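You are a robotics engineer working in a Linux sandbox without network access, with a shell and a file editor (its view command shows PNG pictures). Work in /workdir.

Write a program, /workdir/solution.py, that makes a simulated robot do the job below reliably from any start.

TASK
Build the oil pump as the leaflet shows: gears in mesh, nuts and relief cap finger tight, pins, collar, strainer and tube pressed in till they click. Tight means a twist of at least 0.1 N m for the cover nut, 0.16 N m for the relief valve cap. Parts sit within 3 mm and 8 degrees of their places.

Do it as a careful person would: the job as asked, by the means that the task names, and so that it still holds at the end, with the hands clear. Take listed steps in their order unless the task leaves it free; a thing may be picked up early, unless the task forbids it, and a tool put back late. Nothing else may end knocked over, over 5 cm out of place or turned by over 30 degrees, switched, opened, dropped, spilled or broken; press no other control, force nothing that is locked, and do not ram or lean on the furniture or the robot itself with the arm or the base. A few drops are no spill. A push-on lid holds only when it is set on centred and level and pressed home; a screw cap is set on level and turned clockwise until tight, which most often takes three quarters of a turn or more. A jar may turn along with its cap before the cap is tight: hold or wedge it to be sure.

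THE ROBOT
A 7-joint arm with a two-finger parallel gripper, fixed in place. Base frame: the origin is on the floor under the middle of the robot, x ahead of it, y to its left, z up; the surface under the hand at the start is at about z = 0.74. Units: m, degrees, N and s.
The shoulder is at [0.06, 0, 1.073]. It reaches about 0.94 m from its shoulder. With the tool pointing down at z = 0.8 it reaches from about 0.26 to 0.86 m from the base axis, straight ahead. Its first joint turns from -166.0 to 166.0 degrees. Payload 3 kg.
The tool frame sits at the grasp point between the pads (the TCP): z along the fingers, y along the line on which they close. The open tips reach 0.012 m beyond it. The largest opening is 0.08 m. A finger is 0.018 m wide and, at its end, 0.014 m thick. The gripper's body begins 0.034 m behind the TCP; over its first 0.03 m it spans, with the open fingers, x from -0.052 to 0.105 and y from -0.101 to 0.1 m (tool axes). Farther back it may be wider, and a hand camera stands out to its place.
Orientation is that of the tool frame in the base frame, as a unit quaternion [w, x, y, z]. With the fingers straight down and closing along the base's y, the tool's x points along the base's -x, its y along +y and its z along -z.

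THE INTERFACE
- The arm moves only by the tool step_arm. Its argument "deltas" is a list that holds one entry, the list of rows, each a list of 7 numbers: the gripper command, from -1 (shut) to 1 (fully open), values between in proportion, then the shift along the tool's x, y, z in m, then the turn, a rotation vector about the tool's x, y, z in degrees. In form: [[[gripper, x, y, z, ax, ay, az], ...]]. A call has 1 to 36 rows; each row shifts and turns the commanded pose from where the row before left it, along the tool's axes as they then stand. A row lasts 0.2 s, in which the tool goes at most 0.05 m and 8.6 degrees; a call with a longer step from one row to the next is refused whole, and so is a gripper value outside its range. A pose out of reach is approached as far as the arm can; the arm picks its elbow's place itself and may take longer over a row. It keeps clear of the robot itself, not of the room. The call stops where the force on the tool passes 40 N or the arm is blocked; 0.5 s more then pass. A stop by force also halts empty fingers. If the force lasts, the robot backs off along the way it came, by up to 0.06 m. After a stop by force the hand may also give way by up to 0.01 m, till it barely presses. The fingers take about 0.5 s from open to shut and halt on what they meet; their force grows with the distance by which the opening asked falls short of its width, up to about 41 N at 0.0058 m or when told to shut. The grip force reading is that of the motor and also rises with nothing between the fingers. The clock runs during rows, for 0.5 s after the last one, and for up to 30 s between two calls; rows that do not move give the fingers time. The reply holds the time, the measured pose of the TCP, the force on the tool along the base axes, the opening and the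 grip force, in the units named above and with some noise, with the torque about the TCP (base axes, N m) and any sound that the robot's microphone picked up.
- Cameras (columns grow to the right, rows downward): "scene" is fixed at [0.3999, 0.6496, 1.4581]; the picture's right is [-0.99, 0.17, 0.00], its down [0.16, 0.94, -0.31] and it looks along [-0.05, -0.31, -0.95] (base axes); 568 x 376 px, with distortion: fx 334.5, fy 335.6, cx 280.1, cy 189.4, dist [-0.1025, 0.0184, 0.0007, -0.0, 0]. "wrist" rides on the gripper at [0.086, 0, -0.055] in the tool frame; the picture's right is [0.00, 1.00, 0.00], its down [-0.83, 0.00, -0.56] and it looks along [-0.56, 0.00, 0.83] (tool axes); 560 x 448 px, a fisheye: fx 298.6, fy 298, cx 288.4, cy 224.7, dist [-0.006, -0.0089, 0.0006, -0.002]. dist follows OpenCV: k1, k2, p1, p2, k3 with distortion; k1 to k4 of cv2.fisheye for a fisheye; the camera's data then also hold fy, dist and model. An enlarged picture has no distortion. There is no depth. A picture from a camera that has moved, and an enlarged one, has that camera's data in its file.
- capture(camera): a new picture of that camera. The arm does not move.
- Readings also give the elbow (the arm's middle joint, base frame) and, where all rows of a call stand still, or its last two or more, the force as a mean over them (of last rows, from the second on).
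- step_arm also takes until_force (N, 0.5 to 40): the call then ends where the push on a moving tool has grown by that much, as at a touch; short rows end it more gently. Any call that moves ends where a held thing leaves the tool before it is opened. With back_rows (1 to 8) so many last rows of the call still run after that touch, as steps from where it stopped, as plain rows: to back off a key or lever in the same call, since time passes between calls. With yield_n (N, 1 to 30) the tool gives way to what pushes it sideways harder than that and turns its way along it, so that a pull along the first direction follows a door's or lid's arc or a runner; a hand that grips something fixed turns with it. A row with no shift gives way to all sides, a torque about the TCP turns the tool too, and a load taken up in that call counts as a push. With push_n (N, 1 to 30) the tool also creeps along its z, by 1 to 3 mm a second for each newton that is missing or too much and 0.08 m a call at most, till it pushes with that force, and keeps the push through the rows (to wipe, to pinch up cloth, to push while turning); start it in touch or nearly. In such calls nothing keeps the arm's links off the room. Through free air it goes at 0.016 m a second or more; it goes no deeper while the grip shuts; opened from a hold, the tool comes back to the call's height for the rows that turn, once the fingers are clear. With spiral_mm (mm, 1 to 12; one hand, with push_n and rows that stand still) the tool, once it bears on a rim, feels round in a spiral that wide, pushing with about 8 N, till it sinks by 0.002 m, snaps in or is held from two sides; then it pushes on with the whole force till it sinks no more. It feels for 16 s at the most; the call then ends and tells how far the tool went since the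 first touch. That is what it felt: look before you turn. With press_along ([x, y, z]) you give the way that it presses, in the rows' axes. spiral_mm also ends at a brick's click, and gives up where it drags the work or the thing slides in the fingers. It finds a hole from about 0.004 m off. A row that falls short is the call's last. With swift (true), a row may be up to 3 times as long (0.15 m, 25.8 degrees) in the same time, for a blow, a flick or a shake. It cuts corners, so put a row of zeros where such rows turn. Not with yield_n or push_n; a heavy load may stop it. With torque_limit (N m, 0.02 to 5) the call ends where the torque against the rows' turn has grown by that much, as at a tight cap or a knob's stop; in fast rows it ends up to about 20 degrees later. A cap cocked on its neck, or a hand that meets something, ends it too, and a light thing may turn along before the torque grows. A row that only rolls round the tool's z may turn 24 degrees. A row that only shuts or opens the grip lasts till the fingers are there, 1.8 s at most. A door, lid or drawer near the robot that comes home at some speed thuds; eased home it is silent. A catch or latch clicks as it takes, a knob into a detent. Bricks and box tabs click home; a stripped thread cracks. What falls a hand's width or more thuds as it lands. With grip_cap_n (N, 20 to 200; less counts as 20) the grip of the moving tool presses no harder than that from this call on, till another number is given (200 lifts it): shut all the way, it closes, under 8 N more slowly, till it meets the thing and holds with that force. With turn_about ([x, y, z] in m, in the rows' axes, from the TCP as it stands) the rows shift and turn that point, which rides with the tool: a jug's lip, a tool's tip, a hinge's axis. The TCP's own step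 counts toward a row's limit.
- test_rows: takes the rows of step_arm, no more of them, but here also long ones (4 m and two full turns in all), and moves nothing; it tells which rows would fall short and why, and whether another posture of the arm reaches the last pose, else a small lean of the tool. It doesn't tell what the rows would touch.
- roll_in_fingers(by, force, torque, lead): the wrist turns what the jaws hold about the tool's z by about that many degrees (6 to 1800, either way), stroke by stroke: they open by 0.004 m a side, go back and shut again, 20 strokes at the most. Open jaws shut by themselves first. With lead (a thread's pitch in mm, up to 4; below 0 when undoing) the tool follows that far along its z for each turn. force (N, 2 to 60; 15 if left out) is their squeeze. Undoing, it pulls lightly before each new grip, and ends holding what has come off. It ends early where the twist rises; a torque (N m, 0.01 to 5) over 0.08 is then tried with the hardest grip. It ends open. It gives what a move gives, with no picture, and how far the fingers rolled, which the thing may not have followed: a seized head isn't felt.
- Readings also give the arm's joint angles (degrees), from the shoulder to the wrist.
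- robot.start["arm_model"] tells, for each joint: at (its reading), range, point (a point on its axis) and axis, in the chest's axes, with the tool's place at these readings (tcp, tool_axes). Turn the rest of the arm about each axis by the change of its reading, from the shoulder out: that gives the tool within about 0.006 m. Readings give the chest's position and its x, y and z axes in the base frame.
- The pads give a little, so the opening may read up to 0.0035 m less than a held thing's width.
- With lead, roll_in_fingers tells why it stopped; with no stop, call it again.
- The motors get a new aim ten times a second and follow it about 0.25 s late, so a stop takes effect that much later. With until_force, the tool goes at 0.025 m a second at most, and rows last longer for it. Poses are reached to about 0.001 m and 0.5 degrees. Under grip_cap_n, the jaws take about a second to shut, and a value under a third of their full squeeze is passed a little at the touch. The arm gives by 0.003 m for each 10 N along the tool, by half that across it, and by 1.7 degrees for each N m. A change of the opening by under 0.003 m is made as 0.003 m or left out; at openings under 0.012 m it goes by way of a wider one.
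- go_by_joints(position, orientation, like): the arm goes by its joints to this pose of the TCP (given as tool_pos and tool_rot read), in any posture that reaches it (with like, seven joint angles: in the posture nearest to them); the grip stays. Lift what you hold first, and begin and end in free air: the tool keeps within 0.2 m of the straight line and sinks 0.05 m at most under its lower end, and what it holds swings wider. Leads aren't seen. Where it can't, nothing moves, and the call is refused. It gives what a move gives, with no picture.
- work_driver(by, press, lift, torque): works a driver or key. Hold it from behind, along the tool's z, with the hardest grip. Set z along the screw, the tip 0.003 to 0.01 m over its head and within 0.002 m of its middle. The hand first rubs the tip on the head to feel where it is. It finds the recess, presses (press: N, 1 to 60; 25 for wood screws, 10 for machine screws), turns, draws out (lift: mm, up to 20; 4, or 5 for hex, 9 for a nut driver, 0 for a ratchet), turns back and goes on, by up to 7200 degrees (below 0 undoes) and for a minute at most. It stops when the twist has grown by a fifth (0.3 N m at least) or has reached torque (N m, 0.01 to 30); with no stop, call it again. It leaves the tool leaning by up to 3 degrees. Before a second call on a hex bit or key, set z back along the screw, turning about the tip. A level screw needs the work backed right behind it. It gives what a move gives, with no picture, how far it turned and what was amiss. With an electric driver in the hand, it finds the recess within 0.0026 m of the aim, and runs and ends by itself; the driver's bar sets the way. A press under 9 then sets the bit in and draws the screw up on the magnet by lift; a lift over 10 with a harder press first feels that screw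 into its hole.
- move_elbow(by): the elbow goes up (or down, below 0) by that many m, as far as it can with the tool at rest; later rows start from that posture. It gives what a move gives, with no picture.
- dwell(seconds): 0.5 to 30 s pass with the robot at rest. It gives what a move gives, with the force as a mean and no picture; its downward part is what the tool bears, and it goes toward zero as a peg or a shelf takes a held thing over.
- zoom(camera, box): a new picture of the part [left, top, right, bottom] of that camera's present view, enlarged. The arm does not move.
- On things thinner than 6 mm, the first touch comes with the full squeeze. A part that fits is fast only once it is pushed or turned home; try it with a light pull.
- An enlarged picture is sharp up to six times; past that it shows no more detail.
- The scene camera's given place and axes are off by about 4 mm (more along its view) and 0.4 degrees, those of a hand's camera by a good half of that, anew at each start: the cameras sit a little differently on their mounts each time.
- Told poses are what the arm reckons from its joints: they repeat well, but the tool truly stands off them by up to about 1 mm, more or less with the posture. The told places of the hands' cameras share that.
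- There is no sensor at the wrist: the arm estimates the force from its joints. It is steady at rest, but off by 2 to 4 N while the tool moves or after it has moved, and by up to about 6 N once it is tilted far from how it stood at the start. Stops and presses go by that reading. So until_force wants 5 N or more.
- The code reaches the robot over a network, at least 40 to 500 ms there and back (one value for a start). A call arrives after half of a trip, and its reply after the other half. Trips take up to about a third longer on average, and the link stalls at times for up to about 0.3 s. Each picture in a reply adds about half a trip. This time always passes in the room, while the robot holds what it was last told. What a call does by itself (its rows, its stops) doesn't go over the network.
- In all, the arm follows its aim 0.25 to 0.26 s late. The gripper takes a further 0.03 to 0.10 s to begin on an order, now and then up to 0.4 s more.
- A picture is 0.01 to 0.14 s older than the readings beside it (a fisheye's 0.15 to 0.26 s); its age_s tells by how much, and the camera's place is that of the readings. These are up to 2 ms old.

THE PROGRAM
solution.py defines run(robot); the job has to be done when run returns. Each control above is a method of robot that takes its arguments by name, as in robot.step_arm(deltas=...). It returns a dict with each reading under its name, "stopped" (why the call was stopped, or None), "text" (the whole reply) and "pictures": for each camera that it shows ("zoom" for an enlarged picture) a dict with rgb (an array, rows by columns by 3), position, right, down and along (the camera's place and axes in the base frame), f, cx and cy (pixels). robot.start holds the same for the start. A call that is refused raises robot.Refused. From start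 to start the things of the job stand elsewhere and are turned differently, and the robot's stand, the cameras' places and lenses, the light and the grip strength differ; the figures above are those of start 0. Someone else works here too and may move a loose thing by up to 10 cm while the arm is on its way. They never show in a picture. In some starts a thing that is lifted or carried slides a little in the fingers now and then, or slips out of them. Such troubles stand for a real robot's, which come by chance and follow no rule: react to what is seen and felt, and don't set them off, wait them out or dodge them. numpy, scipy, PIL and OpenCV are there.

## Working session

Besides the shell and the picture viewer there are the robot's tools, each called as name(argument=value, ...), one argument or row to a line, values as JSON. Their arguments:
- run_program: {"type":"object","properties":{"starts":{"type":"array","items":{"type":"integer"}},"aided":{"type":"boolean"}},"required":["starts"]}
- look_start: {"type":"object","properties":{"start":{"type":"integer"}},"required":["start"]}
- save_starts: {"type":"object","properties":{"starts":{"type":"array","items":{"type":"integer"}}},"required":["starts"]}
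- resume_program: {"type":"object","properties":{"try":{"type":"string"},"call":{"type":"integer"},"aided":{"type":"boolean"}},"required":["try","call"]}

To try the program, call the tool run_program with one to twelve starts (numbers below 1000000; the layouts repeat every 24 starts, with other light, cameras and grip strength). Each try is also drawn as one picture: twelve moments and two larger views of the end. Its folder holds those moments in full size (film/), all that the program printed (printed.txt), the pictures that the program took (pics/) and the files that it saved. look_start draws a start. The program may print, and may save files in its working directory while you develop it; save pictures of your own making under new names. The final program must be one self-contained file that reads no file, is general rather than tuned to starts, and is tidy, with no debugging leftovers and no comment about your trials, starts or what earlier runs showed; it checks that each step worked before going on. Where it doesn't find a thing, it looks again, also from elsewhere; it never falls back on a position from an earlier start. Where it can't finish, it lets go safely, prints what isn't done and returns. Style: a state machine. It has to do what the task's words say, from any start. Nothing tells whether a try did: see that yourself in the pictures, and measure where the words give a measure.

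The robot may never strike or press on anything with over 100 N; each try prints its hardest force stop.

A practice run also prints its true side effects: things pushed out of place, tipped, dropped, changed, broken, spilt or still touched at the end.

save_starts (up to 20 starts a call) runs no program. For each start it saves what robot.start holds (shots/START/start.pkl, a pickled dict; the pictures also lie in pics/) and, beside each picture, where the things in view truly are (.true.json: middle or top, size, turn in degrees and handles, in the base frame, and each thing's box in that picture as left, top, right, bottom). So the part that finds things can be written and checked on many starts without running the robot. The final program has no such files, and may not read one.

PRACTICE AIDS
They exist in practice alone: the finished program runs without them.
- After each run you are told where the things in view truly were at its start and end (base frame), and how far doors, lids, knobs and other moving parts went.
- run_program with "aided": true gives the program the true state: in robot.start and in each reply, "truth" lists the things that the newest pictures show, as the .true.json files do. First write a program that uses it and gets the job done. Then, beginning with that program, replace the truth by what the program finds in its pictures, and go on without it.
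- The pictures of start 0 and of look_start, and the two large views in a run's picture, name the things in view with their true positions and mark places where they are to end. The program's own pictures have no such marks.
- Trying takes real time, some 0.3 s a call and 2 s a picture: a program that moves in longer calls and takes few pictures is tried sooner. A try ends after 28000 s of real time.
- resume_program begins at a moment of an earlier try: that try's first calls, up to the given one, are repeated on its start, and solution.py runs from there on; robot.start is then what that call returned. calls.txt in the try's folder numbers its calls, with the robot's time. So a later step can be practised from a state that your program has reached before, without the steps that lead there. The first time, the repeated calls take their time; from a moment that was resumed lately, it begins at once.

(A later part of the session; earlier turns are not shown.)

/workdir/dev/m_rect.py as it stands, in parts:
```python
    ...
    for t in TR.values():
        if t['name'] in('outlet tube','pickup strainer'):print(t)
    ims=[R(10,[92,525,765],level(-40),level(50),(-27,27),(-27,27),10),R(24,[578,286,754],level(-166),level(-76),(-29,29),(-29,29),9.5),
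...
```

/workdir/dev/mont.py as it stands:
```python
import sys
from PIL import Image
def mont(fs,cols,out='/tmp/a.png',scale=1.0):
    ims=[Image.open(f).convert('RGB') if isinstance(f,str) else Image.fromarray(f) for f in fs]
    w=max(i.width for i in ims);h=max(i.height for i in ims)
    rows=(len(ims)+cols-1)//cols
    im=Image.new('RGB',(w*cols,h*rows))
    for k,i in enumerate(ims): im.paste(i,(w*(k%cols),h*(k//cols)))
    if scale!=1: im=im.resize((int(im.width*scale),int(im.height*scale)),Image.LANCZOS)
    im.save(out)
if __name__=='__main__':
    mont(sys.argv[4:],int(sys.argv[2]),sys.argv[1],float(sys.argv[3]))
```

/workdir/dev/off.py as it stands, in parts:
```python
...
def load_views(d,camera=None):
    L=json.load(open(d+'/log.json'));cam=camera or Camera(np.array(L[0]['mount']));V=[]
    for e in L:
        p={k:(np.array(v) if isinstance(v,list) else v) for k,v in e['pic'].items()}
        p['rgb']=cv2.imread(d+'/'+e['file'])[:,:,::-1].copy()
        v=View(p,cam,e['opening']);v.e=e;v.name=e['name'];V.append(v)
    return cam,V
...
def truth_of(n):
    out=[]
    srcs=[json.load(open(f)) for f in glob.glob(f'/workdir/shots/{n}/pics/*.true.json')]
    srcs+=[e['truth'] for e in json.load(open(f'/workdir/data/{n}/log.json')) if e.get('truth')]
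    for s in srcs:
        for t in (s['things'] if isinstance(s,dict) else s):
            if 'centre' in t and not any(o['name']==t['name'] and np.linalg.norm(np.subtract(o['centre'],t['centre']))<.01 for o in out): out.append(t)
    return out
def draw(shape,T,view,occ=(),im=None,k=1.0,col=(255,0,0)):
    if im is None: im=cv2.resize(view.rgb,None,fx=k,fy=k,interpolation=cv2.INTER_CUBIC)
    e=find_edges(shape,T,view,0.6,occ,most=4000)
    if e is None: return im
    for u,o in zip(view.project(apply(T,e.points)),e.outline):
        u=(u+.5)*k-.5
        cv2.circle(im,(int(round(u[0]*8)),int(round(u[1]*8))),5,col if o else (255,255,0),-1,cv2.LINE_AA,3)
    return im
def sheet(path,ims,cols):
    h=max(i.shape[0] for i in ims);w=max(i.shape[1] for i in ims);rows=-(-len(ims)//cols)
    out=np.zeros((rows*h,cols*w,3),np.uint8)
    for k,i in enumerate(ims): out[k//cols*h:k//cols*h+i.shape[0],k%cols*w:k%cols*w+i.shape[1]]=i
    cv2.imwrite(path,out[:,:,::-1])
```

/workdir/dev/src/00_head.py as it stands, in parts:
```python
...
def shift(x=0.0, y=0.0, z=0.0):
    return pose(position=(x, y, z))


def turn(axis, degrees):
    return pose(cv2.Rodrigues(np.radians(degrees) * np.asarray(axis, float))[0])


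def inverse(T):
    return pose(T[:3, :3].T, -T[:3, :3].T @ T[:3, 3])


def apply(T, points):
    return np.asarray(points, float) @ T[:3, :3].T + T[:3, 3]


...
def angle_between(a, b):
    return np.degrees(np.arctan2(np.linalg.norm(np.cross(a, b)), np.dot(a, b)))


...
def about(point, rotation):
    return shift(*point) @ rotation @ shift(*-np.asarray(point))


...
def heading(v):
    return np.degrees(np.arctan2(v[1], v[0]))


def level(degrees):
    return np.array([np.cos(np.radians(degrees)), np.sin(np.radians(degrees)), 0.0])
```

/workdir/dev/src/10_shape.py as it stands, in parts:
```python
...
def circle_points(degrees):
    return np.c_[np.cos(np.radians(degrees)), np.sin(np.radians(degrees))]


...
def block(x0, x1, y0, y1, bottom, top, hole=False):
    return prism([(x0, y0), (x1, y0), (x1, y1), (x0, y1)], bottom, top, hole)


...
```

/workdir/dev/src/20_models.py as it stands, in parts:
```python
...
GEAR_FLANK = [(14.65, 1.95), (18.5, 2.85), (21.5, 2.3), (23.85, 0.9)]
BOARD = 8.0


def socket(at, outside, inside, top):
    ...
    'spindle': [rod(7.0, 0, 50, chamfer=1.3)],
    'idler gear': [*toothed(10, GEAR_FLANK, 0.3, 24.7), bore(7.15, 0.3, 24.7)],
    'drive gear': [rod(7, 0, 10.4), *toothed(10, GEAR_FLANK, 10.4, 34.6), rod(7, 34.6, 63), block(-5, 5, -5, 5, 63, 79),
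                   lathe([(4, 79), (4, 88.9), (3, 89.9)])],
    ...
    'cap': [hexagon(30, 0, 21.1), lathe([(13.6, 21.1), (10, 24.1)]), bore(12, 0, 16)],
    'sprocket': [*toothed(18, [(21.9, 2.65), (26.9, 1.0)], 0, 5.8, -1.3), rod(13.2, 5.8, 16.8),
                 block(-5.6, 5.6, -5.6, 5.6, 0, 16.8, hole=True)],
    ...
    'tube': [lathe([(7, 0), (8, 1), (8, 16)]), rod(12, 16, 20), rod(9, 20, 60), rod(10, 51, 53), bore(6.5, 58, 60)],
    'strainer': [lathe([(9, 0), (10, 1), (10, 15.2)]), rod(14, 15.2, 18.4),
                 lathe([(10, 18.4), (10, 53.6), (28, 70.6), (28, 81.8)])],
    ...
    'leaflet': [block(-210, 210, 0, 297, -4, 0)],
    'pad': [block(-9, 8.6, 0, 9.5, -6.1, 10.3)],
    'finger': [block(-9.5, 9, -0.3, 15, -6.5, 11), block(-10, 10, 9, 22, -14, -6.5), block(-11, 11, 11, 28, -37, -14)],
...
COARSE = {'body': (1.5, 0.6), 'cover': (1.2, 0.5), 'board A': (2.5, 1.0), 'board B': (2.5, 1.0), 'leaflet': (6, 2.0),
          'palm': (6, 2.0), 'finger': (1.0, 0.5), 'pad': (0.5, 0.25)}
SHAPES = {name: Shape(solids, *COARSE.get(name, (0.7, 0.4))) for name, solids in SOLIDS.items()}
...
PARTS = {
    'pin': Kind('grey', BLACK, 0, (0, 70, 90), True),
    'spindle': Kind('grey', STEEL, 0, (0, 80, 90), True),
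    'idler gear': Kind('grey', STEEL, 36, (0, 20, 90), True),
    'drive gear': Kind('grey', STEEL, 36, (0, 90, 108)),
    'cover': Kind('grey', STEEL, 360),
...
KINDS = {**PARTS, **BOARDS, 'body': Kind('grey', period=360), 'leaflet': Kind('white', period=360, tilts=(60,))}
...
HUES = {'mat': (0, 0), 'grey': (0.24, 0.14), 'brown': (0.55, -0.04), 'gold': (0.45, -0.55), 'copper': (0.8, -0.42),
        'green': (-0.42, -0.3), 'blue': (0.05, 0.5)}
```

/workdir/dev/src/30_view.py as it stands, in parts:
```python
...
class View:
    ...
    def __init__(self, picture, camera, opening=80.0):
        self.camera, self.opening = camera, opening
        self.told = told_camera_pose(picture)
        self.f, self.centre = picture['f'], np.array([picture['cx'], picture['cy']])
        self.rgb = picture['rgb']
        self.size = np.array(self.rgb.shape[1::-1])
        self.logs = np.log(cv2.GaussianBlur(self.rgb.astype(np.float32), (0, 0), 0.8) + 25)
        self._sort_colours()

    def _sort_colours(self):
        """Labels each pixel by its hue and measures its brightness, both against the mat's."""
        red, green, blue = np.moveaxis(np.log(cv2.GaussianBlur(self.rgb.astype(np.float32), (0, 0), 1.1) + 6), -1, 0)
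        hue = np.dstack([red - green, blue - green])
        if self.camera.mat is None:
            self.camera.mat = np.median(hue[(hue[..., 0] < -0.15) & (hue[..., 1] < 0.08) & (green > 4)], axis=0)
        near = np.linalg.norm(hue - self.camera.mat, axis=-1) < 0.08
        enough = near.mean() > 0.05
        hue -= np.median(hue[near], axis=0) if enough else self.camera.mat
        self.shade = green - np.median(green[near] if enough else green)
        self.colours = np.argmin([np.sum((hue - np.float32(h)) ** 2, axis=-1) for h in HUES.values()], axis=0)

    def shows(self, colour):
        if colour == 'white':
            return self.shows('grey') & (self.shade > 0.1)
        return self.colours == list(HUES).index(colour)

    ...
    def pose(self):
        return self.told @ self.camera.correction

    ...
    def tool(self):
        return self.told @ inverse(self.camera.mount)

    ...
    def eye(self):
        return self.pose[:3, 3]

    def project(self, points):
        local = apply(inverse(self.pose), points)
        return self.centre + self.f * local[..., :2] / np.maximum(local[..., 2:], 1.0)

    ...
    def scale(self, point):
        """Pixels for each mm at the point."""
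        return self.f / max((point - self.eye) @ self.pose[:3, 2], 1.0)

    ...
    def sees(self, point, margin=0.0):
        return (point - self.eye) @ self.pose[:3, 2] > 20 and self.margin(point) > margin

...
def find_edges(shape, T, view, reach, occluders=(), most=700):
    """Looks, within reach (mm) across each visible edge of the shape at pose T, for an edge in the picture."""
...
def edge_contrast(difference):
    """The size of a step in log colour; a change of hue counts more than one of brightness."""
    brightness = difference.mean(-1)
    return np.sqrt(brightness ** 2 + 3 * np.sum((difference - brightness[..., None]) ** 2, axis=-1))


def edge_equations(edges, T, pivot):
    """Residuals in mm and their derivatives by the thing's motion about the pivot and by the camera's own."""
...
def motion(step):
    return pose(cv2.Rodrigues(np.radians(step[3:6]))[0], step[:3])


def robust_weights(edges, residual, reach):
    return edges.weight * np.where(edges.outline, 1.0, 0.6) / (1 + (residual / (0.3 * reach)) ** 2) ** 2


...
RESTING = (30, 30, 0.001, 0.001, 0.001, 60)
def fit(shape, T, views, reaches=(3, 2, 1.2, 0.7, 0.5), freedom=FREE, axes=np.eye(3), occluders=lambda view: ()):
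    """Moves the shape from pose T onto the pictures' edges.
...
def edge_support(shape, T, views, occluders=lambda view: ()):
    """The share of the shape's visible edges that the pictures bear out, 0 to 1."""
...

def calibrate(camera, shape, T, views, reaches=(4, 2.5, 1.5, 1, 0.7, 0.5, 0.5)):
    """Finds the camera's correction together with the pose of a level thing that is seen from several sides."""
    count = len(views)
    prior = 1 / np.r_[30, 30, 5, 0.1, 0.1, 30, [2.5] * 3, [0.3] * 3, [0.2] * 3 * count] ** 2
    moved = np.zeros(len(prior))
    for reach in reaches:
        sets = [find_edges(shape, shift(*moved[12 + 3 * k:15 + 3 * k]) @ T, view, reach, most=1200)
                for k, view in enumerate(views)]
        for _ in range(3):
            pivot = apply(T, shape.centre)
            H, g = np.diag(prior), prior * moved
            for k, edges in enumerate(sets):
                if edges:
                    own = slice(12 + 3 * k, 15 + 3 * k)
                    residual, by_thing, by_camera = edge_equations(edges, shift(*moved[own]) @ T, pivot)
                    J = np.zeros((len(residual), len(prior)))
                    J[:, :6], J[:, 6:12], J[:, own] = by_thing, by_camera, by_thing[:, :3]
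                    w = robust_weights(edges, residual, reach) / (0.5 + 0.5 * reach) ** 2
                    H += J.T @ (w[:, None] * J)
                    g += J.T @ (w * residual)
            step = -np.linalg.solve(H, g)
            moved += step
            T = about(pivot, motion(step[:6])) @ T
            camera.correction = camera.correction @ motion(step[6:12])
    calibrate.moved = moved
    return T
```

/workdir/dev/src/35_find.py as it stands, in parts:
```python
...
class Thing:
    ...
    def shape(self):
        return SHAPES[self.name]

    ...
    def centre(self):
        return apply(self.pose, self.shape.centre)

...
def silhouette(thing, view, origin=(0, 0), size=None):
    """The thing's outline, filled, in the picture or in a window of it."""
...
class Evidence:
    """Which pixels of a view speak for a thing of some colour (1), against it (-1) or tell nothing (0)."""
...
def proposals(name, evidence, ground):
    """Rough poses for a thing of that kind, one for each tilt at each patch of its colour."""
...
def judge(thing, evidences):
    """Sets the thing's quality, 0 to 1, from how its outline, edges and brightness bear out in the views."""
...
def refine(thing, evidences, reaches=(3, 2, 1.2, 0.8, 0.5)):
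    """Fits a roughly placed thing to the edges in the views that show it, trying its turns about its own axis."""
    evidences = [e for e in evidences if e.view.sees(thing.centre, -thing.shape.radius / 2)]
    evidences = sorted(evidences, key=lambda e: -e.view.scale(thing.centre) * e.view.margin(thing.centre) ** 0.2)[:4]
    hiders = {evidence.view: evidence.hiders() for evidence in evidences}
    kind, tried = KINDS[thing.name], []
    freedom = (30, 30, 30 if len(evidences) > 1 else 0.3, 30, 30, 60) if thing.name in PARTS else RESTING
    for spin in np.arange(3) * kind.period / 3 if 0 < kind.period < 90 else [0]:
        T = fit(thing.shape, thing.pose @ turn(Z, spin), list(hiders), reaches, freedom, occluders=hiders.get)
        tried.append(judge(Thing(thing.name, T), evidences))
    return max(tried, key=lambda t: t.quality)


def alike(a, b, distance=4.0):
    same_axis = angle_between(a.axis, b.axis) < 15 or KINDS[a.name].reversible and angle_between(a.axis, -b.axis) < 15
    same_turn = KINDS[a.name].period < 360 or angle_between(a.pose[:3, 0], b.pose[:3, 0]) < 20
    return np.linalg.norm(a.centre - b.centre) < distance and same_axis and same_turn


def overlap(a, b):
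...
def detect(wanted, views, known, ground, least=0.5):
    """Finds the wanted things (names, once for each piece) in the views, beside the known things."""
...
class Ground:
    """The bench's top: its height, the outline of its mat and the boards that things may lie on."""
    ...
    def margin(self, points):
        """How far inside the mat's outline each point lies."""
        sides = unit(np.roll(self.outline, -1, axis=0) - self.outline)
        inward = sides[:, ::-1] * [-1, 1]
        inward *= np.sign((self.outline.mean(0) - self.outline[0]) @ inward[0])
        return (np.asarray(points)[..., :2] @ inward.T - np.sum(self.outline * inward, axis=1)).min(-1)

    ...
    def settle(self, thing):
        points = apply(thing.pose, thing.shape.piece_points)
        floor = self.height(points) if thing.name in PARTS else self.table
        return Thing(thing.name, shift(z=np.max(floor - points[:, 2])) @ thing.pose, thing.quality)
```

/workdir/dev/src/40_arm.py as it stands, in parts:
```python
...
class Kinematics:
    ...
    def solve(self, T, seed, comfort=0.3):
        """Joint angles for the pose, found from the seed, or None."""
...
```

View /tmp/a.png

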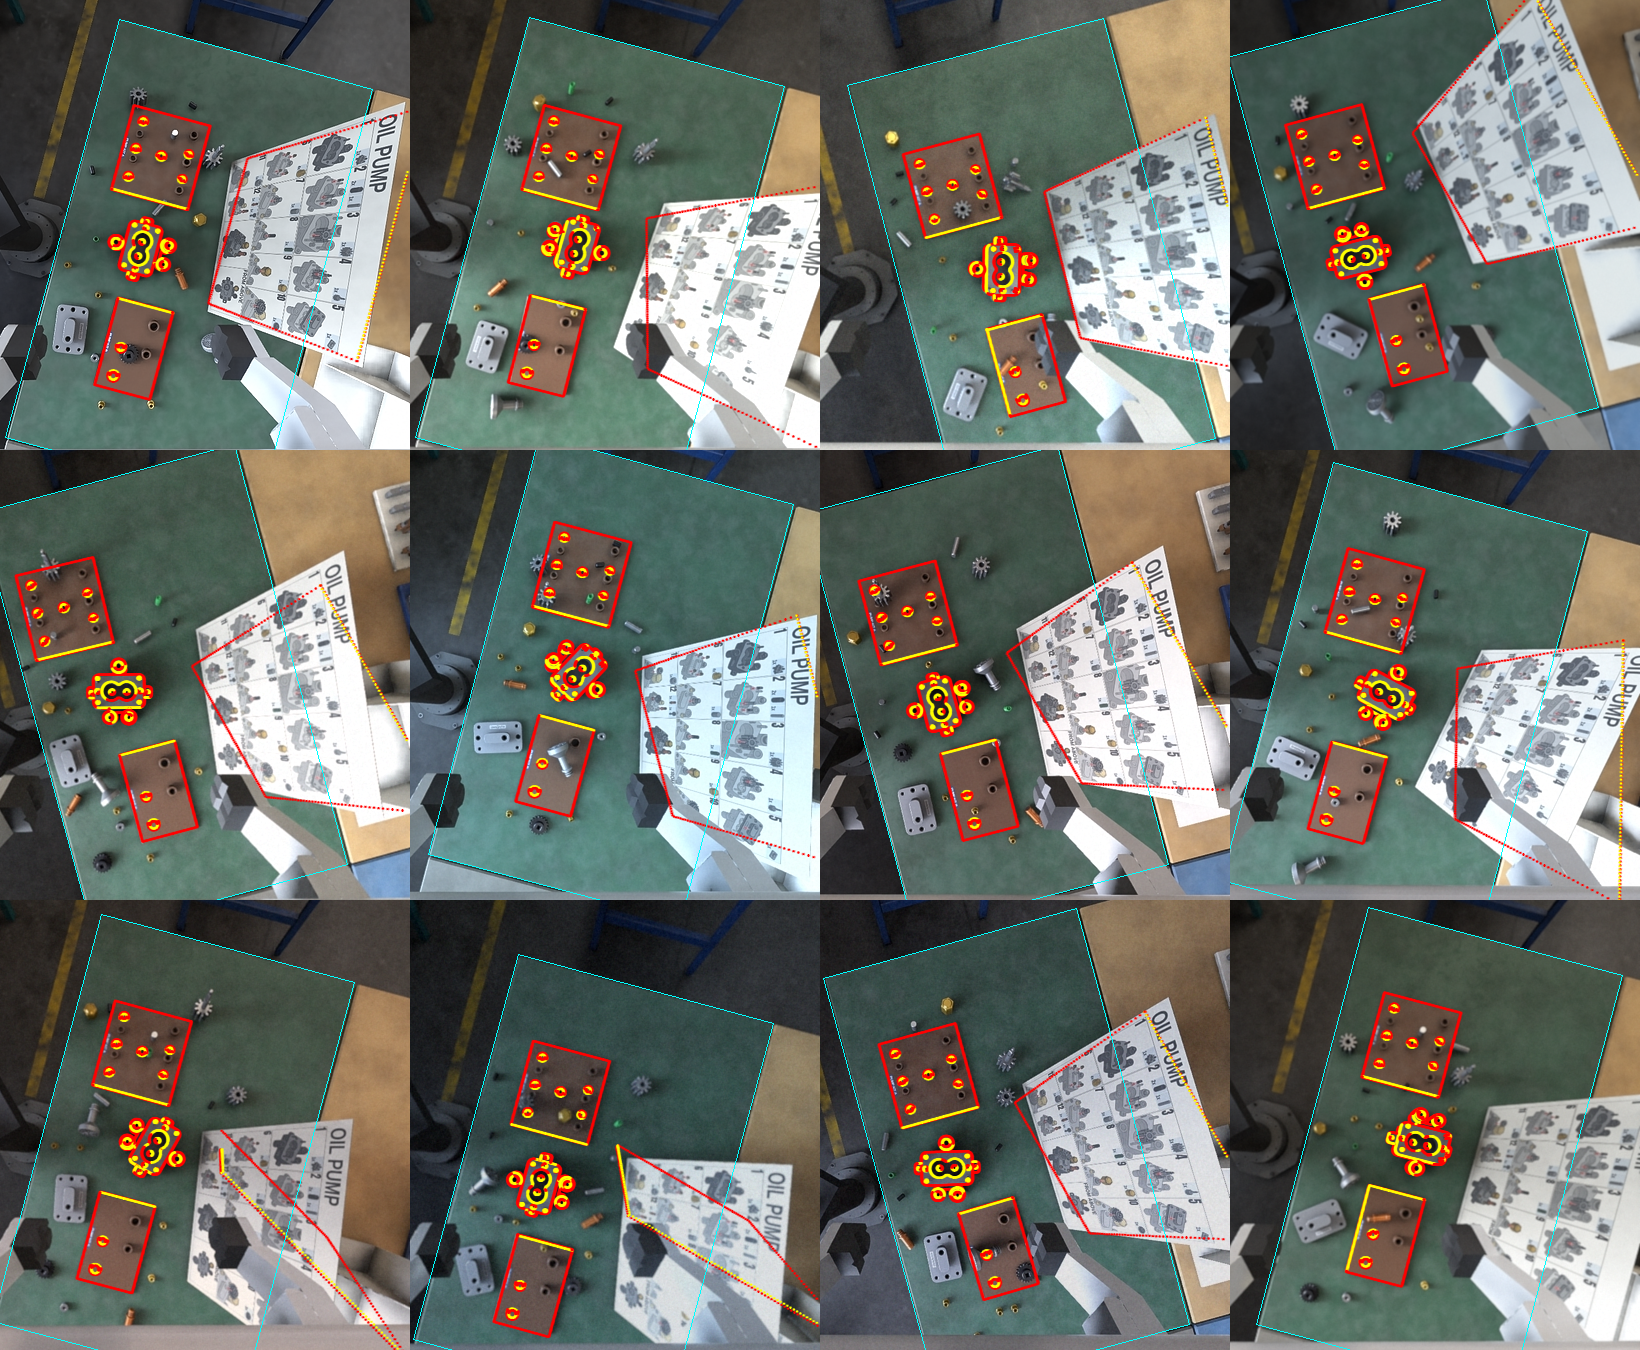

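```bash
cd /workdir && python3 - <<'EOF'
p='/workdir/dev/src/35_find.py';s=open(p).read()
s=s.replace("-e.view.scale(thing.centre) * e.view.margin(thing.centre) ** 0.2)[:4]","-e.view.scale(thing.centre) * max(e.view.margin(thing.centre), 1) ** 0.2)[:4]")
s=s.replace('''    for spin in np.arange(3) * kind.period / 3 if 0 < kind.period < 90 else [0]:
''','''    for spin in np.arange(3) * kind.period / 3 if 0 < kind.period < 90 else [0, 180] if kind.period else [0]:
''')
s=s.replace('''def alike(''','''def climb(thing, evidences):
    """Shifts and turns a large thing on the table while the match of its outline improves."""
    def match(T):
        total = 0
        for evidence in evidences:
            votes = evidence.votes(KINDS[thing.name].colour)
            total += votes[silhouette(Thing(thing.name, T), evidence.view) > 0].sum()
        return total

    T, best = thing.pose, match(thing.pose)
    for size in thing.shape.radius * np.array([0.2, 0.1, 0.05, 0.02, 0.01]):
        angle = np.degrees(size / thing.shape.radius)
        for _ in range(12):
            moves = [shift(*size * level(a)) for a in range(0, 360, 45)]
            moves += [about(T[:3, 3], turn(Z, a)) for a in (angle, -angle)]
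            scores = [match(move @ T) for move in moves]
            if max(scores) <= best:
                break
            T, best = moves[int(np.argmax(scores))] @ T, max(scores)
    return Thing(thing.name, T, best)


def find_large(name, views, known, ground):
    """Finds the body, a board or the leaflet in wide views."""
    evidences = [Evidence(view, known, ground) for view in views]
    rough = sorted((t for e in evidences for t in proposals(name, e, ground)), key=lambda t: -t.quality)[:3]
    starts = [Thing(name, t.pose @ turn(Z, spin)) for t in rough for spin in ([0, 180] if name == 'body' else [0])]
    if name == 'leaflet':
        starts = [Thing(name, shift(*t.centre[:2], ground.table) @ turn(Z, heading(t.centre) - 90) @ turn(X, 60)
                        @ shift(y=-t.shape.centre[1])) for t in rough]
    if not starts:
        return None
    found = (judge(climb(thing, evidences), evidences) for thing in starts)
    return max(found, key=lambda thing: thing.quality)


def alike(''')
open(p,'w').write(s)
EOF
cat > /tmp/t1.py <<'EOF'
exec(open('/workdir/dev/off.py').read())
ims=[];R={};C=pickle.load(open('/workdir/data/calib.pkl','rb'))
for n in range(12):
    t0=time.time();cam,V=load_views(f'/workdir/data/{n}');cam.mount[:3,3]=(85.8,0,-55)
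    O=V[:2];g=Ground(740,O);known=[]
    for nm in ('leaflet','body','board A','board B'): known.append(find_large(nm,O,known,g))
    t1=time.time()-t0
    tiles=[v for v in V if v.name=='tile'];B=[v for v in V if v.name=='body']
    b=refine(known[1],[Evidence(v,[],g) for v in tiles],(6,4,3,2,1,.7))
    known[1]=Thing('body',calibrate(cam,b.shape,b.pose,B));g.table=known[1].pose[2,3]
    E=[Evidence(v,known[:2],g) for v in tiles]
    for k in (2,3): known[k]=refine(g.settle(known[k]),E,(6,4,3,2,1,.7))
    print(n,[(t.name,t.centre[:2].round().tolist(),round(heading(t.pose[:3,0])),round(float(t.quality),2)) for t in known],round(t1,1),round(time.time()-t0,1),g.table.round(1))
    im=O[1].rgb.copy()
    for t in known: draw(t.shape,t.pose,O[1],im=im)
    ims.append(im[20:470,150:]);R[n]=(cam.correction,g.table,[(t.name,t.pose) for t in known])
pickle.dump(R,open('/workdir/data/large.pkl','wb'))
sheet('/tmp/a.png',[cv2.resize(i,None,fx=.7,fy=.7,interpolation=cv2.INTER_AREA) for i in ims],4)
EOF
python3 /tmp/t1.py
```

```text
0 [('leaflet', [603.0, 871.0], -39, 0.59), ('body', [386.0, 471.0], -45, 1.0), ('board A', [193.0, 647.0], -45, 0.8), ('board B', [615.0, 319.0], -45, 0.73)] 5.3 7.1 741.4
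1 [('leaflet', [755.0, 820.0], -36, 0.45), ('body', [412.0, 535.0], 131, 1.0), ('board A', [196.0, 648.0], -45, 0.68), ('board B', [614.0, 330.0], -42, 0.64)] 5.3 7.0 741.1
2 [('leaflet', [837.0, 742.0], -58, 0.4), ('body', [526.0, 478.0], -65, 1.0), ('board A', [302.0, 614.0], -45, 0.68), ('board B', [722.0, 285.0], 135, 0.59)] 6.0 7.6 741.6
3 [('leaflet', [1129.0, 818.0], -45, 0.4), ('body', [390.0, 439.0], 44, 1.0), ('board A', [194.0, 648.0], -45, 0.8), ('board B', [615.0, 319.0], -45, 0.74)] 6.3 8.0 742.1
4 [('leaflet', [725.0, 731.0], -38, 0.41), ('body', [350.0, 464.0], -147, 1.0), ('board A', [103.0, 588.0], -47, 0.72), ('board B', [579.0, 282.0], -45, 0.7)] 5.8 7.6 743.5
5 [('leaflet', [687.0, 873.0], -31, 0.63), ('body', [355.0, 567.0], 110, 1.0), ('board A', [123.0, 717.0], 135, 0.65), ('board B', [544.0, 389.0], -45, 0.65)] 5.3 7.0 740.5
6 [('leaflet', [721.0, 766.0], -47, 0.58), ('body', [368.0, 438.0], -46, 1.0), ('board A', [162.0, 614.0], -45, 0.6), ('board B', [582.0, 287.0], -45, 0.59)] 5.3 7.2 739.4
7 [('leaflet', [710.0, 820.0], -47, 0.44), ('body', [399.0, 504.0], -144, 1.0), ('board A', [160.0, 612.0], -45, 0.69), ('board B', [580.0, 283.0], -45, 0.76)] 5.5 7.1 740.5
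8 [('leaflet', [710.0, 628.0], -59, 0.43), ('body', [400.0, 507.0], 122, 1.0), ('board A', [158.0, 611.0], -45, 0.67), ('board B', [580.0, 283.0], -45, 0.77)] 5.3 7.0 740.5
9 [('leaflet', [-52.0, -48.0], -155, 0.34), ('body', [457.0, 400.0], -45, 1.0), ('board A', [266.0, 575.0], -45, 0.76), ('board B', [688.0, 247.0], -45, 0.71)] 5.5 7.0 742.7
10 [('leaflet', [762.0, 767.0], -38, 0.47), ('body', [402.0, 414.0], -146, 1.0), ('board A', [230.0, 610.0], -45, 0.79), ('board B', [636.0, 291.0], -43, 0.67)] 5.6 7.4 741.3
11 [('leaflet', [740.0, 853.0], -31, 0.32), ('body', [441.0, 597.0], 46, 1.0), ('board A', [193.0, 717.0], -45, 0.73), ('board B', [614.0, 388.0], -46, 0.67)] 5.0 6.7 741.7
```

View /tmp/a.png

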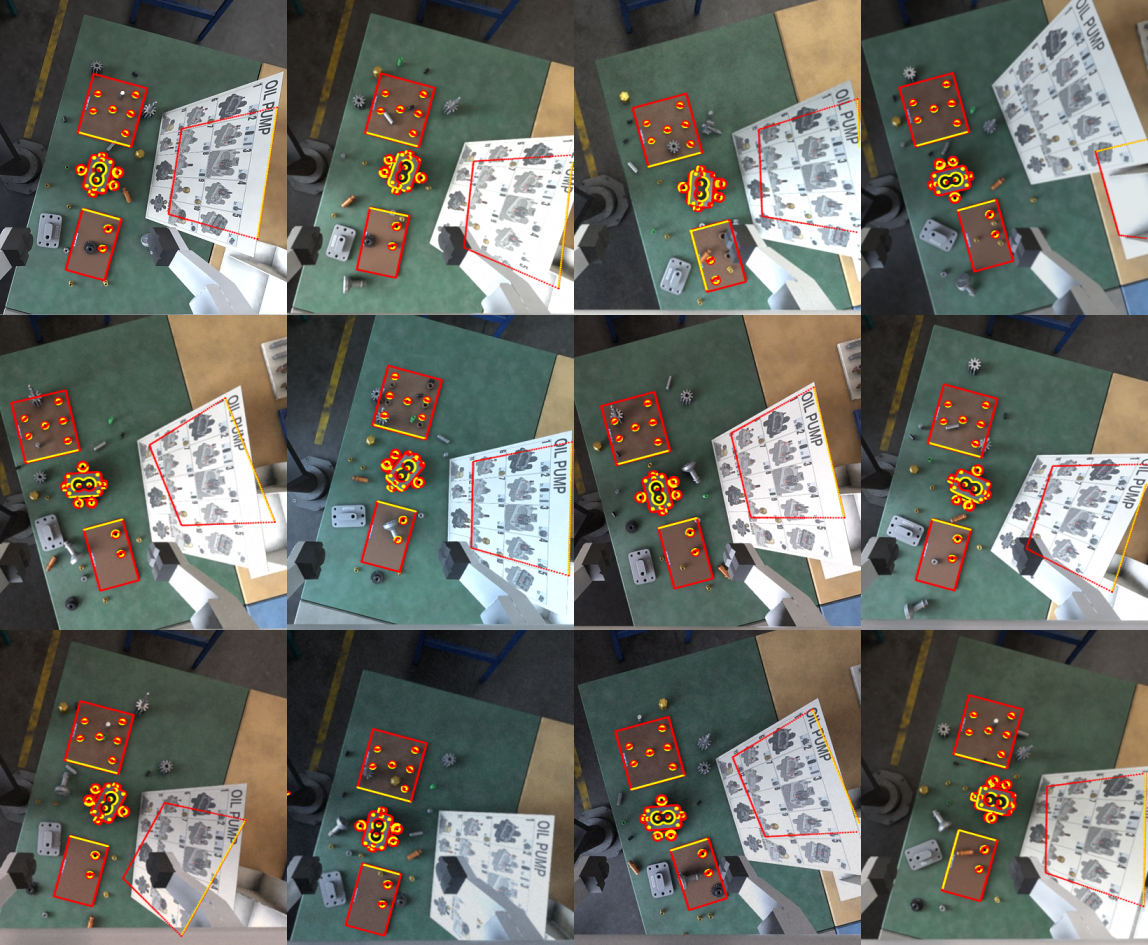

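```bash
cd /workdir && python3 - <<'EOF'
p='/workdir/dev/src/30_view.py';s=open(p).read()
s=s[:s.index("def calibrate(")]+'''def search(shape, poses, views, slack=0.7, occluders=lambda view: ()):
    """Scores many poses, all near the first one, by the edges that the pictures show within slack (mm) of theirs."""
    poses, scores = np.asarray(poses), 0
    for view in views:
        edges = find_edges(shape, poses[0], view, 1, occluders(view), most=250)
        if edges is None:
            continue
        moved = inverse(view.pose) @ poses
        local = edges.points @ moved[:, :3, :3].transpose(0, 2, 1) + moved[:, None, :3, 3]
        tangents = shape.tangents[edges.index] @ moved[:, :3, :3].transpose(0, 2, 1)
        flat = local[..., :2] / local[..., 2:]
        along = tangents[..., :2] - flat * tangents[..., 2:]
        bins = np.round(np.arctan2(along[..., 1], along[..., 0]) * 8 / np.pi).astype(int) % 8
        pixels = np.clip(np.round(view.centre + view.f * flat).astype(int), 0, view.size - 1)
        responses = view.responses(int(slack * view.scale(apply(poses[0], shape.centre))))
        scores = scores + responses[bins, pixels[..., 1], pixels[..., 0]] @ np.where(edges.outline, 1.0, 0.5) / 255
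    return scores + np.zeros(len(poses))


def nearby(T, pivot, ranges, steps, axes=np.eye(3)):
    """Pose T, then a grid of poses around it: ranges and steps along and about the three axes (mm, degrees)."""
    ticks = [np.arange(-(r // s), r // s + 1) * s for r, s in zip(ranges, steps)]
    grid = np.stack(np.meshgrid(*ticks, indexing='ij'), -1).reshape(-1, 6)
    grid = grid[np.argsort(np.sum((grid / steps) ** 2, axis=1))]
    turns = Rotation.from_rotvec(grid[:, 3:] @ axes.T, degrees=True).as_matrix()
    poses = np.tile(np.eye(4), (len(grid), 1, 1))
    poses[:, :3, :3] = turns @ T[:3, :3]
    poses[:, :3, 3] = pivot + turns @ (T[:3, 3] - pivot) + grid[:, :3] @ axes.T
    return poses


def relocate(shape, T, views, reach=6.0, spin=3.0, occluders=lambda view: ()):
    """The pose of a thing that rests level within reach (mm) and spin (degrees) of pose T."""
    step = max(1.0, reach / 7)
    poses = nearby(T, apply(T, shape.centre), (reach, reach, 0, 0, 0, spin), (step, step, 1, 1, 1, 60 * step / shape.radius))
    T = poses[search(shape, poses, views, step / 2, occluders).argmax()]
    return fit(shape, T, views, (1.5 * step, 1, 0.7, 0.5), RESTING, occluders=occluders)


def calibrate(camera, T, body_views, pad_view):
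    """Corrects the camera from views of the body, at about pose T, and of the open pads; gives the body's pose."""
    body, pads = SHAPES['body'], SHAPES['pads']
    tried = nearby(pad_view.tool, pad_view.tool[:3, 3], (6, 6, 6, 0, 0, 0), [0.75] * 6, pad_view.tool[:3, :3])
    seen = tried[search(pads, tried, [pad_view], 0.4).argmax()]
    seen = fit(pads, seen, [pad_view], (1, 0.6, 0.4), (5, 5, 5, 0.01, 0.01, 0.01))
    camera.correction = shift(*(pad_view.tool[:3, 3] - seen[:3, 3]) @ pad_view.pose[:3, :3]) @ camera.correction
    T = relocate(body, T, body_views, 8, 4)

    # The unknowns: the body's motion, the camera's, and a small offset of each view's own.
    sightings = [(body, view) for view in body_views] + [(pads, pad_view)]
    prior = 1 / np.r_[30, 30, 5, 0.1, 0.1, 30, [2.5] * 3, [0.3] * 3, [0.2] * 3 * len(sightings)] ** 2
    offsets = [relocate(body, T, [view], 4, 0)[:3, 3] - T[:3, 3] for view in body_views]
    moved = np.concatenate([np.zeros(12), *offsets, np.zeros(3)])
    for reach in (2, 1.5, 1, 0.7, 0.5, 0.5):
        H, g, pivot = np.diag(prior), prior * moved, apply(T, body.centre)
        for k, (shape, view) in enumerate(sightings):
            own = slice(12 + 3 * k, 15 + 3 * k)
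            U = shift(*moved[own]) @ (T if shape is body else view.tool)
            edges = find_edges(shape, U, view, reach, most=1200)
            if edges:
                residual, by_thing, by_camera = edge_equations(edges, U, pivot)
                J = np.zeros((len(residual), len(prior)))
                J[:, :6], J[:, 6:12], J[:, own] = by_thing * (shape is body), by_camera, by_thing[:, :3]
                w = robust_weights(edges, residual, reach) / 0.7 ** 2
                H += J.T @ (w[:, None] * J)
                g += J.T @ (w * residual)
        step = -np.linalg.solve(H, g)
        moved += step
        T = about(pivot, motion(step[:6])) @ T
        camera.correction = camera.correction @ motion(step[6:12])
    calibrate.moved = moved
    return T
'''
s=s.replace('''    def shows(self, colour):''','''    def responses(self, slack):
        """For eight directions, how clear an edge (0 to 255) runs that way within slack pixels of each pixel."""
        if 0 not in self._responses:
            across, down = (cv2.Sobel(self.logs, cv2.CV_32F, *order, scale=0.25) for order in ((1, 0), (0, 1)))
            steps = np.stack([edge_contrast(down * cos - across * sin) for cos, sin in circle_points(np.arange(8) * 22.5)])
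            strength = np.maximum(steps - 1.5 * np.roll(steps, 4, axis=0), 0)
            self._responses[0] = (255 * strength / (strength + 0.1)).astype(np.uint8)
        if slack not in self._responses:
            near = np.ones((2 * slack + 1,) * 2, np.uint8)
            self._responses[slack] = np.stack([cv2.blur(cv2.dilate(r, near), (3, 3)) for r in self._responses[0]])
        return self._responses[slack]

    def shows(self, colour):''').replace("        self._sort_colours()\n","        self._responses = {}\n        self._sort_colours()\n")
s=s.replace("self.colours = np.argmin([np.sum((hue - np.float32(h)) ** 2, axis=-1) for h in HUES.values()], axis=0)","distances = [np.sum((hue - np.float32(h)) ** 2, axis=-1) for h in HUES.values()]\n        self.colours = np.argmin(distances, axis=0).astype(np.uint8)")
open(p,'w').write(s)
p='/workdir/dev/src/20_models.py';s=open(p).read()
s=s.replace("    'pad': [block(-9, 8.6, 0, 9.5, -6.1, 10.3)],","    'pads': [block(-9.2, 8.4, y, y + 9.5, -6.1, 10.4) for y in (-PAD_GAP / 2 - 9.5, PAD_GAP / 2)],").replace("'pad': (0.5, 0.25)","'pads': (0.5, 0.25)")
s=s.replace("BOARD = 8.0\n","BOARD = 8.0\nPAD_GAP = 40.0  # the opening at which the pads are looked at\n")
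open(p,'w').write(s)
p='/workdir/dev/src/35_find.py';s=open(p).read()
s=s.replace('''        starts = [Thing(name, shift(*t.centre[:2], ground.table) @ turn(Z, heading(t.centre) - 90) @ turn(X, 60)
                        @ shift(y=-t.shape.centre[1])) for t in rough]''','''        starts = [ground.settle(Thing(name, shift(*t.centre) @ turn(Z, heading(t.centre) - 90) @ turn(X, 60)
                                      @ shift(*-t.shape.centre))) for t in rough]''')
open(p,'w').write(s)
EOF
cat > /tmp/t1.py <<'EOF'
exec(open('/workdir/dev/off.py').read())
ims=[];R={}
for n in range(12):
    t0=time.time();cam,V=load_views(f'/workdir/data/{n}');cam.mount[:3,3]=(85.8,0,-55)
    O=V[:2];g=Ground(740,O);known=[]
    for nm in ('leaflet','body','board A','board B'): known.append(find_large(nm,O,known,g))
    t1=time.time()-t0
    tiles=[v for v in V if v.name=='tile'];B=[v for v in V if v.name=='body']
    known[1]=Thing('body',calibrate(cam,known[1].pose,B,V[-2]));g.table=known[1].pose[2,3]
    E=[Evidence(v,known[:2],g) for v in tiles]
    for k in (2,3):
        t=g.settle(known[k]);vs=[v for v in tiles if v.sees(t.centre)]
        known[k]=max((judge(Thing(t.name,relocate(t.shape,t.pose@turn(Z,a),vs,7,3)),E) for a in (0,180)),key=lambda t:t.quality)
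    print(n,[(t.name[-4:],t.centre[:2].round().tolist(),round(heading(t.pose[:3,0])),round(float(t.quality),2)) for t in known],round(time.time()-t0),g.table.round(1),calibrate.moved[-3:],np.abs(calibrate.moved[12:-3]).max().round(2),round(edge_support(SHAPES['body'],known[1].pose,B),2))
    im=O[1].rgb.copy()
    for t in known: draw(t.shape,t.pose,O[1],im=im)
    ims.append(im[20:470,150:]);R[n]=(cam.correction,g.table,[(t.name,t.pose) for t in known])
pickle.dump(R,open('/workdir/data/large.pkl','wb'))
sheet('/tmp/a.png',[cv2.resize(i,None,fx=.6,fy=.6,interpolation=cv2.INTER_AREA) for i in ims],4)
EOF
python3 /tmp/t1.py
```

```text
0 [('flet', [520.0, 745.0], -39, 0.68), ('body', [386.0, 471.0], -45, 1.0), ('rd A', [194.0, 647.0], -45, 0.76), ('rd B', [614.0, 318.0], -45, 0.73)] 10 740.6 [-0.03  0.03  0.02] 0.08 0.85
1 [('flet', [640.0, 710.0], -44, 0.61), ('body', [412.0, 535.0], 131, 1.0), ('rd A', [194.0, 647.0], -45, 0.73), ('rd B', [612.0, 330.0], -42, 0.7)] 10 741.5 [ 0.04 -0.02 -0.03] 0.14 0.82
2 [('flet', [732.0, 637.0], -49, 0.65), ('body', [526.0, 478.0], -65, 1.0), ('rd A', [302.0, 613.0], -45, 0.73), ('rd B', [721.0, 284.0], -45, 0.62)] 11 741.3 [-0.02  0.04  0.02] 0.1 0.81
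3 [('flet', [558.0, 780.0], -37, 0.57), ('body', [390.0, 439.0], 44, 1.0), ('rd A', [194.0, 648.0], -45, 0.77), ('rd B', [615.0, 319.0], -45, 0.68)] 11 741.3 [-0.05  0.01  0.  ] 0.12 0.78
4 [('flet', [644.0, 611.0], -47, 0.48), ('body', [351.0, 466.0], -147, 1.0), ('rd A', [102.0, 590.0], -47, 0.7), ('rd B', [579.0, 283.0], -45, 0.73)] 11 742.1 [-0.01 -0.05  0.01] 0.22 0.8
5 [('flet', [623.0, 720.0], -30, 0.77), ('body', [355.0, 567.0], 110, 1.0), ('rd A', [123.0, 717.0], -45, 0.71), ('rd B', [544.0, 388.0], -46, 0.66)] 10 740.4 [-0.1   0.02  0.01] 0.27 0.81
6 [('flet', [657.0, 624.0], -43, 0.5), ('body', [365.0, 437.0], -46, 1.0), ('rd A', [159.0, 611.0], -45, 0.71), ('rd B', [578.0, 285.0], -45, 0.73)] 12 741.0 [-0.06  0.   -0.01] 0.15 0.83
7 [('flet', [612.0, 677.0], -54, 0.57), ('body', [399.0, 504.0], -144, 1.0), ('rd A', [158.0, 611.0], -45, 0.7), ('rd B', [579.0, 282.0], -45, 0.72)] 11 740.9 [ 0.   -0.01 -0.01] 0.23 0.79
8 [('flet', [642.0, 592.0], -37, 0.7), ('body', [400.0, 507.0], 122, 1.0), ('rd A', [159.0, 611.0], -45, 0.7), ('rd B', [580.0, 283.0], -45, 0.73)] 10 741.1 [-0.01  0.06  0.01] 0.09 0.83
9 [('flet', [733.0, 594.0], -37, 0.7), ('body', [457.0, 400.0], -45, 1.0), ('rd A', [266.0, 574.0], -45, 0.72), ('rd B', [686.0, 246.0], -45, 0.71)] 10 741.6 [-0.04  0.    0.04] 0.14 0.77
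10 [('flet', [674.0, 633.0], -43, 0.74), ('body', [402.0, 415.0], -146, 1.0), ('rd A', [229.0, 610.0], -45, 0.73), ('rd B', [636.0, 290.0], -43, 0.65)] 11 741.0 [ 0.06 -0.11  0.02] 0.18 0.81
11 [('flet', [665.0, 734.0], -39, 0.58), ('body', [441.0, 597.0], 46, 1.0), ('rd A', [193.0, 716.0], -45, 0.74), ('rd B', [613.0, 387.0], -45, 0.7)] 10 741.5 [ 0.   -0.03  0.01] 0.1 0.8/workdir/dev/src/35_find.py:150: RuntimeWarning: Mean of empty slice.
  seen = np.abs(votes[mask > 0]).mean()
numpy/_core/_methods.py:144: RuntimeWarning: invalid value encountered in divide
  ret = ret.dtype.type(ret / rcount)
```

View /tmp/a.png

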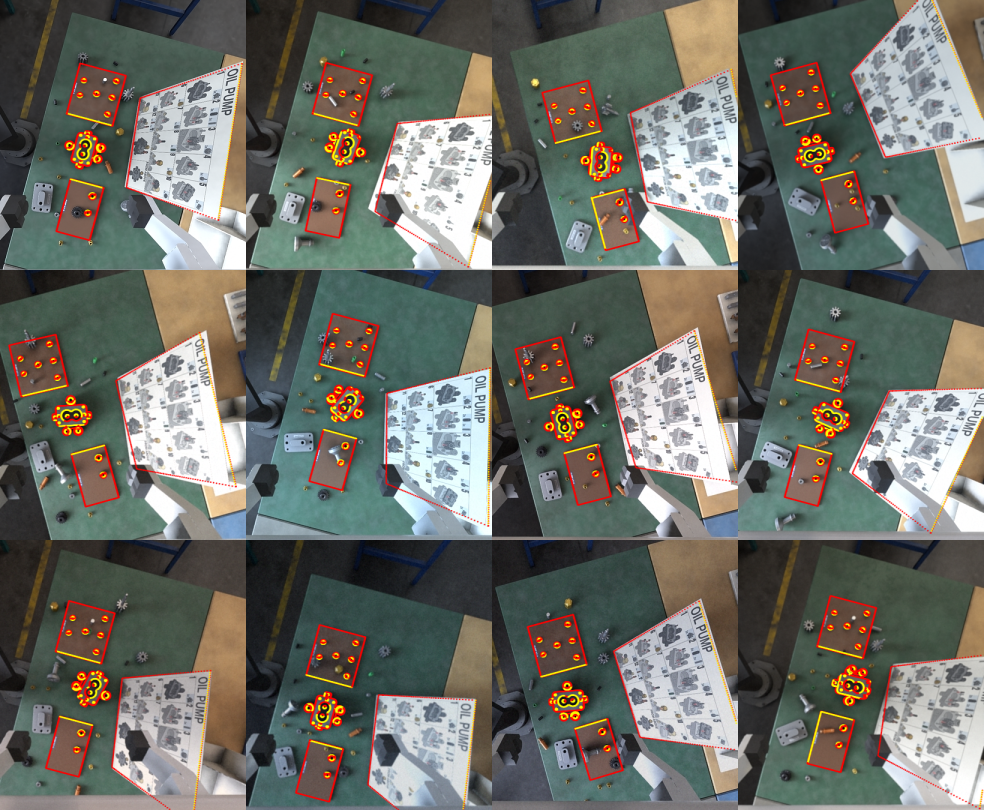

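```bash
cd /workdir && sed -i 's/seen = np.abs(votes\[mask > 0\]).mean()/seen = np.abs(votes[mask > 0]).sum() \/ max(mask.sum(), 1)/' dev/src/35_find.py && cat >> dev/off.py <<'EOF'
NAME={'dowel pin':'pin','idler spindle':'spindle','idler gear':'idler gear','drive gear':'drive gear','pump cover':'cover','cover nut':'nut','relief plunger':'plunger','relief spring':'spring','relief valve cap':'cap','drive sprocket':'sprocket','retaining collar':'collar','outlet tube':'tube','pickup strainer':'strainer'}
ALL=['pin']*2+['nut']*4+[n for n in PARTS if n not in('pin','nut')]
def scene(n):
    cam,V=load_views(f'/workdir/data/{n}');cam.mount[:3,3]=(85.8,0,-55)
    cam.correction,table,known=pickle.load(open('/workdir/data/large.pkl','rb'))[n]
    g=Ground(table,V[:2]);known=[Thing(*k) for k in known];g.boards=known[2:]
    return cam,V,g,known
def crop(thing,view,size=150,others=()):
    c=view.project(thing.centre);r=max(thing.shape.radius*1.35,18)*view.scale(thing.centre);k=size/(2*r)
    im=cv2.warpAffine(view.rgb,np.array([[k,0,-k*(c[0]-r)],[0,k,-k*(c[1]-r)]]),(size,size),flags=cv2.INTER_CUBIC)
    im=np.clip(im*(150/np.percentile(im,90)),0,255).astype(np.uint8)
    for t in (thing,*others):
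        e=find_edges(t.shape,t.pose,view,0.6,most=160)
        if e:
            for u in view.project(apply(t.pose,e.points)): cv2.circle(im,tuple(np.round((u-c+r)*k*8).astype(int).tolist()),4,(255,0,0),-1,cv2.LINE_AA,3)
    cv2.putText(im,f'{thing.name[:6]} {thing.quality:.2f}',(2,10),0,.38,(255,255,0));return im
EOF
cat > /tmp/t2.py <<'EOF'
exec(open('/workdir/dev/off.py').read())
ims=[]
for n in map(int,sys.argv[1:]):
    t0=time.time();cam,V,g,known=scene(n);tiles=[v for v in V if v.name=='tile']
    F=detect(ALL,tiles,known,g);tr=truth_of(n);miss=list(ALL);s=''
    for t in sorted(F,key=lambda t:ALL.index(t.name)):
        miss.remove(t.name);c=[u for u in tr if NAME.get(u['name'])==t.name]
        u=min(c,key=lambda u:np.linalg.norm(1000*np.array(u['centre'])-t.centre)) if c else None
        tilt=angle_between(t.axis,Z)
        if u is not None:
            d=np.linalg.norm(1000*np.array(u['centre'])+[0,0,1]-t.centre);dt=min(abs(tilt-u['tilt']),abs(180-tilt-u['tilt']) if KINDS[t.name].reversible else 999)
            if d>2.2 or dt>3 or t.quality<.7: s+=f' [{t.name} q{t.quality:.2f} d{d:.1f} tilt {tilt:.0f}/{u["tilt"]}]'
        else: s+=f' ({t.name} q{t.quality:.2f} tilt {tilt:.0f})'
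    rest=[c for c in detect.candidates if not any(overlap(c,f) for f in F)]
    rival=max(((c.quality-f.quality,c.name,f.name) for c in detect.candidates for f in F if overlap(c,f) and (c.name!=f.name or not alike(c,f))),default=None)
    print(n,round(time.time()-t0),'s missing',miss,s,'| stray',max(((round(c.quality,2),c.name) for c in rest),default=None),'rival',rival,flush=True)
    pickle.dump([(t.name,t.pose,t.quality) for t in F],open(f'/workdir/data/parts{n}.pkl','wb'))
EOF
(python3 /tmp/t2.py 0 1 2 3 4 5 > /tmp/o1 2>&1 & python3 /tmp/t2.py 6 7 8 9 10 11 > /tmp/o2 2>&1; wait); cat /tmp/o1 /tmp/o2 | sed 's/np.float64//g'
```

```text
0 78 s missing ['pin', 'pin']  [cover q0.50 d1.2 tilt 1/0] [sprocket q0.70 d1.5 tilt 2/0] (tube q0.65 tilt 94) (strainer q0.92 tilt 75) | stray ((0.4), 'spindle') rival ((-0.09354013671875971), 'cap', 'cap')
1 57 s missing ['pin']  [pin q0.68 d1.0 tilt 89/90] [sprocket q0.57 d1.0 tilt 4/0] [collar q0.84 d0.1 tilt 4/0] (tube q0.57 tilt 92) | stray ((0.64), 'spindle') rival ((-0.027343570130847872), 'sprocket', 'sprocket')
2 48 s missing ['pin', 'pin', 'cover', 'strainer']  [nut q0.76 d1.1 tilt 5/0] [spindle q0.77 d417.1 tilt 92/90] [sprocket q0.63 d2.2 tilt 3/0] [collar q0.63 d1.4 tilt 8/35] (tube q0.65 tilt 92) | stray ((0.72), 'spindle') rival ((-0.0048286615963162305), 'nut', 'nut')
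3 48 s missing ['pin', 'pin']  [nut q0.73 d2.5 tilt 2/0] [nut q0.73 d2.0 tilt 4/0] [nut q0.72 d2.2 tilt 2/0] [sprocket q0.64 d2.6 tilt 2/0] [collar q0.77 d2.2 tilt 4/0] (tube q0.64 tilt 93) (strainer q0.81 tilt 75) | stray ((0.65), 'spindle') rival ((-0.01219950713714335), 'collar', 'collar')
4 49 s missing ['pin', 'pin']  [nut q0.82 d1.0 tilt 4/0] [nut q0.75 d2.3 tilt 2/0] [nut q0.71 d1.1 tilt 3/0] [spindle q0.74 d2.4 tilt 90/90] [drive gear q0.65 d1.7 tilt 1/0] [sprocket q0.67 d2.3 tilt 1/0] [collar q0.78 d2.5 tilt 15/0] (tube q0.57 tilt 94) (strainer q0.75 tilt 75) | stray ((0.71), 'collar') rival ((-0.04433665834767897), 'collar', 'collar')
5 57 s missing ['strainer']  [pin q0.82 d0.7 tilt 82/90] [pin q0.72 d1.3 tilt 83/90] [nut q0.78 d2.4 tilt 1/0] [drive gear q0.68 d2.1 tilt 0/0] [sprocket q0.67 d1.5 tilt 2/0] [collar q0.83 d2.1 tilt 4/0] (tube q0.64 tilt 94) | stray ((0.59), 'spindle') rival ((-0.008643951860734522), 'pin', 'pin')
6 79 s missing ['pin', 'idler gear', 'tube']  [pin q0.65 d0.8 tilt 90/90] [drive gear q0.77 d279.6 tilt 1/0] [sprocket q0.68 d1.2 tilt 0/0] [collar q0.82 d1.0 tilt 7/0] (strainer q0.84 tilt 76) | stray ((0.65), 'drive gear') rival ((0.040484088803441565), 'idler gear', 'drive gear')
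7 60 s missing ['pin', 'pin']  [drive gear q0.66 d1.2 tilt 0/0] [cover q0.55 d1.7 tilt 1/0] [sprocket q0.62 d1.1 tilt 2/0] [collar q0.85 d1.2 tilt 9/0] (tube q0.62 tilt 92) | stray ((0.62), 'idler gear') rival ((-0.01777400439157717), 'sprocket', 'sprocket')
8 49 s missing ['pin', 'tube']  [pin q0.65 d0.7 tilt 92/90] [nut q0.86 d0.9 tilt 4/0] [sprocket q0.64 d1.2 tilt 1/0] (strainer q0.85 tilt 75) | stray ((0.65), 'spindle') rival ((-0.02102371283292992), 'pin', 'pin')
9 47 s missing []  [pin q0.64 d0.6 tilt 85/90] [pin q0.63 d1.9 tilt 81/90] [nut q0.71 d1.1 tilt 5/0] [drive gear q0.64 d1.6 tilt 1/0] [sprocket q0.63 d2.4 tilt 3/0] [collar q0.77 d2.2 tilt 4/0] (tube q0.67 tilt 93) (strainer q0.77 tilt 76) | stray ((0.61), 'idler gear') rival ((-0.017919350514744803), 'nut', 'nut')
10 50 s missing ['pin', 'tube']  [pin q0.61 d0.6 tilt 85/90] [nut q0.76 d1.5 tilt 4/0] [nut q0.74 d0.9 tilt 4/0] [nut q0.73 d1.3 tilt 4/0] [drive gear q0.70 d1.8 tilt 1/0] [plunger q0.73 d1.1 tilt 3/0] [sprocket q0.64 d1.4 tilt 1/0] (strainer q0.84 tilt 75) | stray ((0.28), 'tube') rival ((-0.09113442323956844), 'cap', 'cap')
11 68 s missing ['pin']  [pin q0.68 d1.7 tilt 89/90] [nut q0.75 d2.0 tilt 4/0] [nut q0.68 d1.9 tilt 5/0] [spindle q0.82 d2.3 tilt 80/80] [idler gear q0.70 d1.3 tilt 0/0] [cover q0.56 d0.7 tilt 1/0] [sprocket q0.62 d0.5 tilt 2/0] [collar q0.81 d2.0 tilt 3/0] [tube q0.62 d1.5 tilt 91/94] | stray ((0.68), 'spindle') rival ((-0.07174658430157566), 'collar', 'collar')
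```

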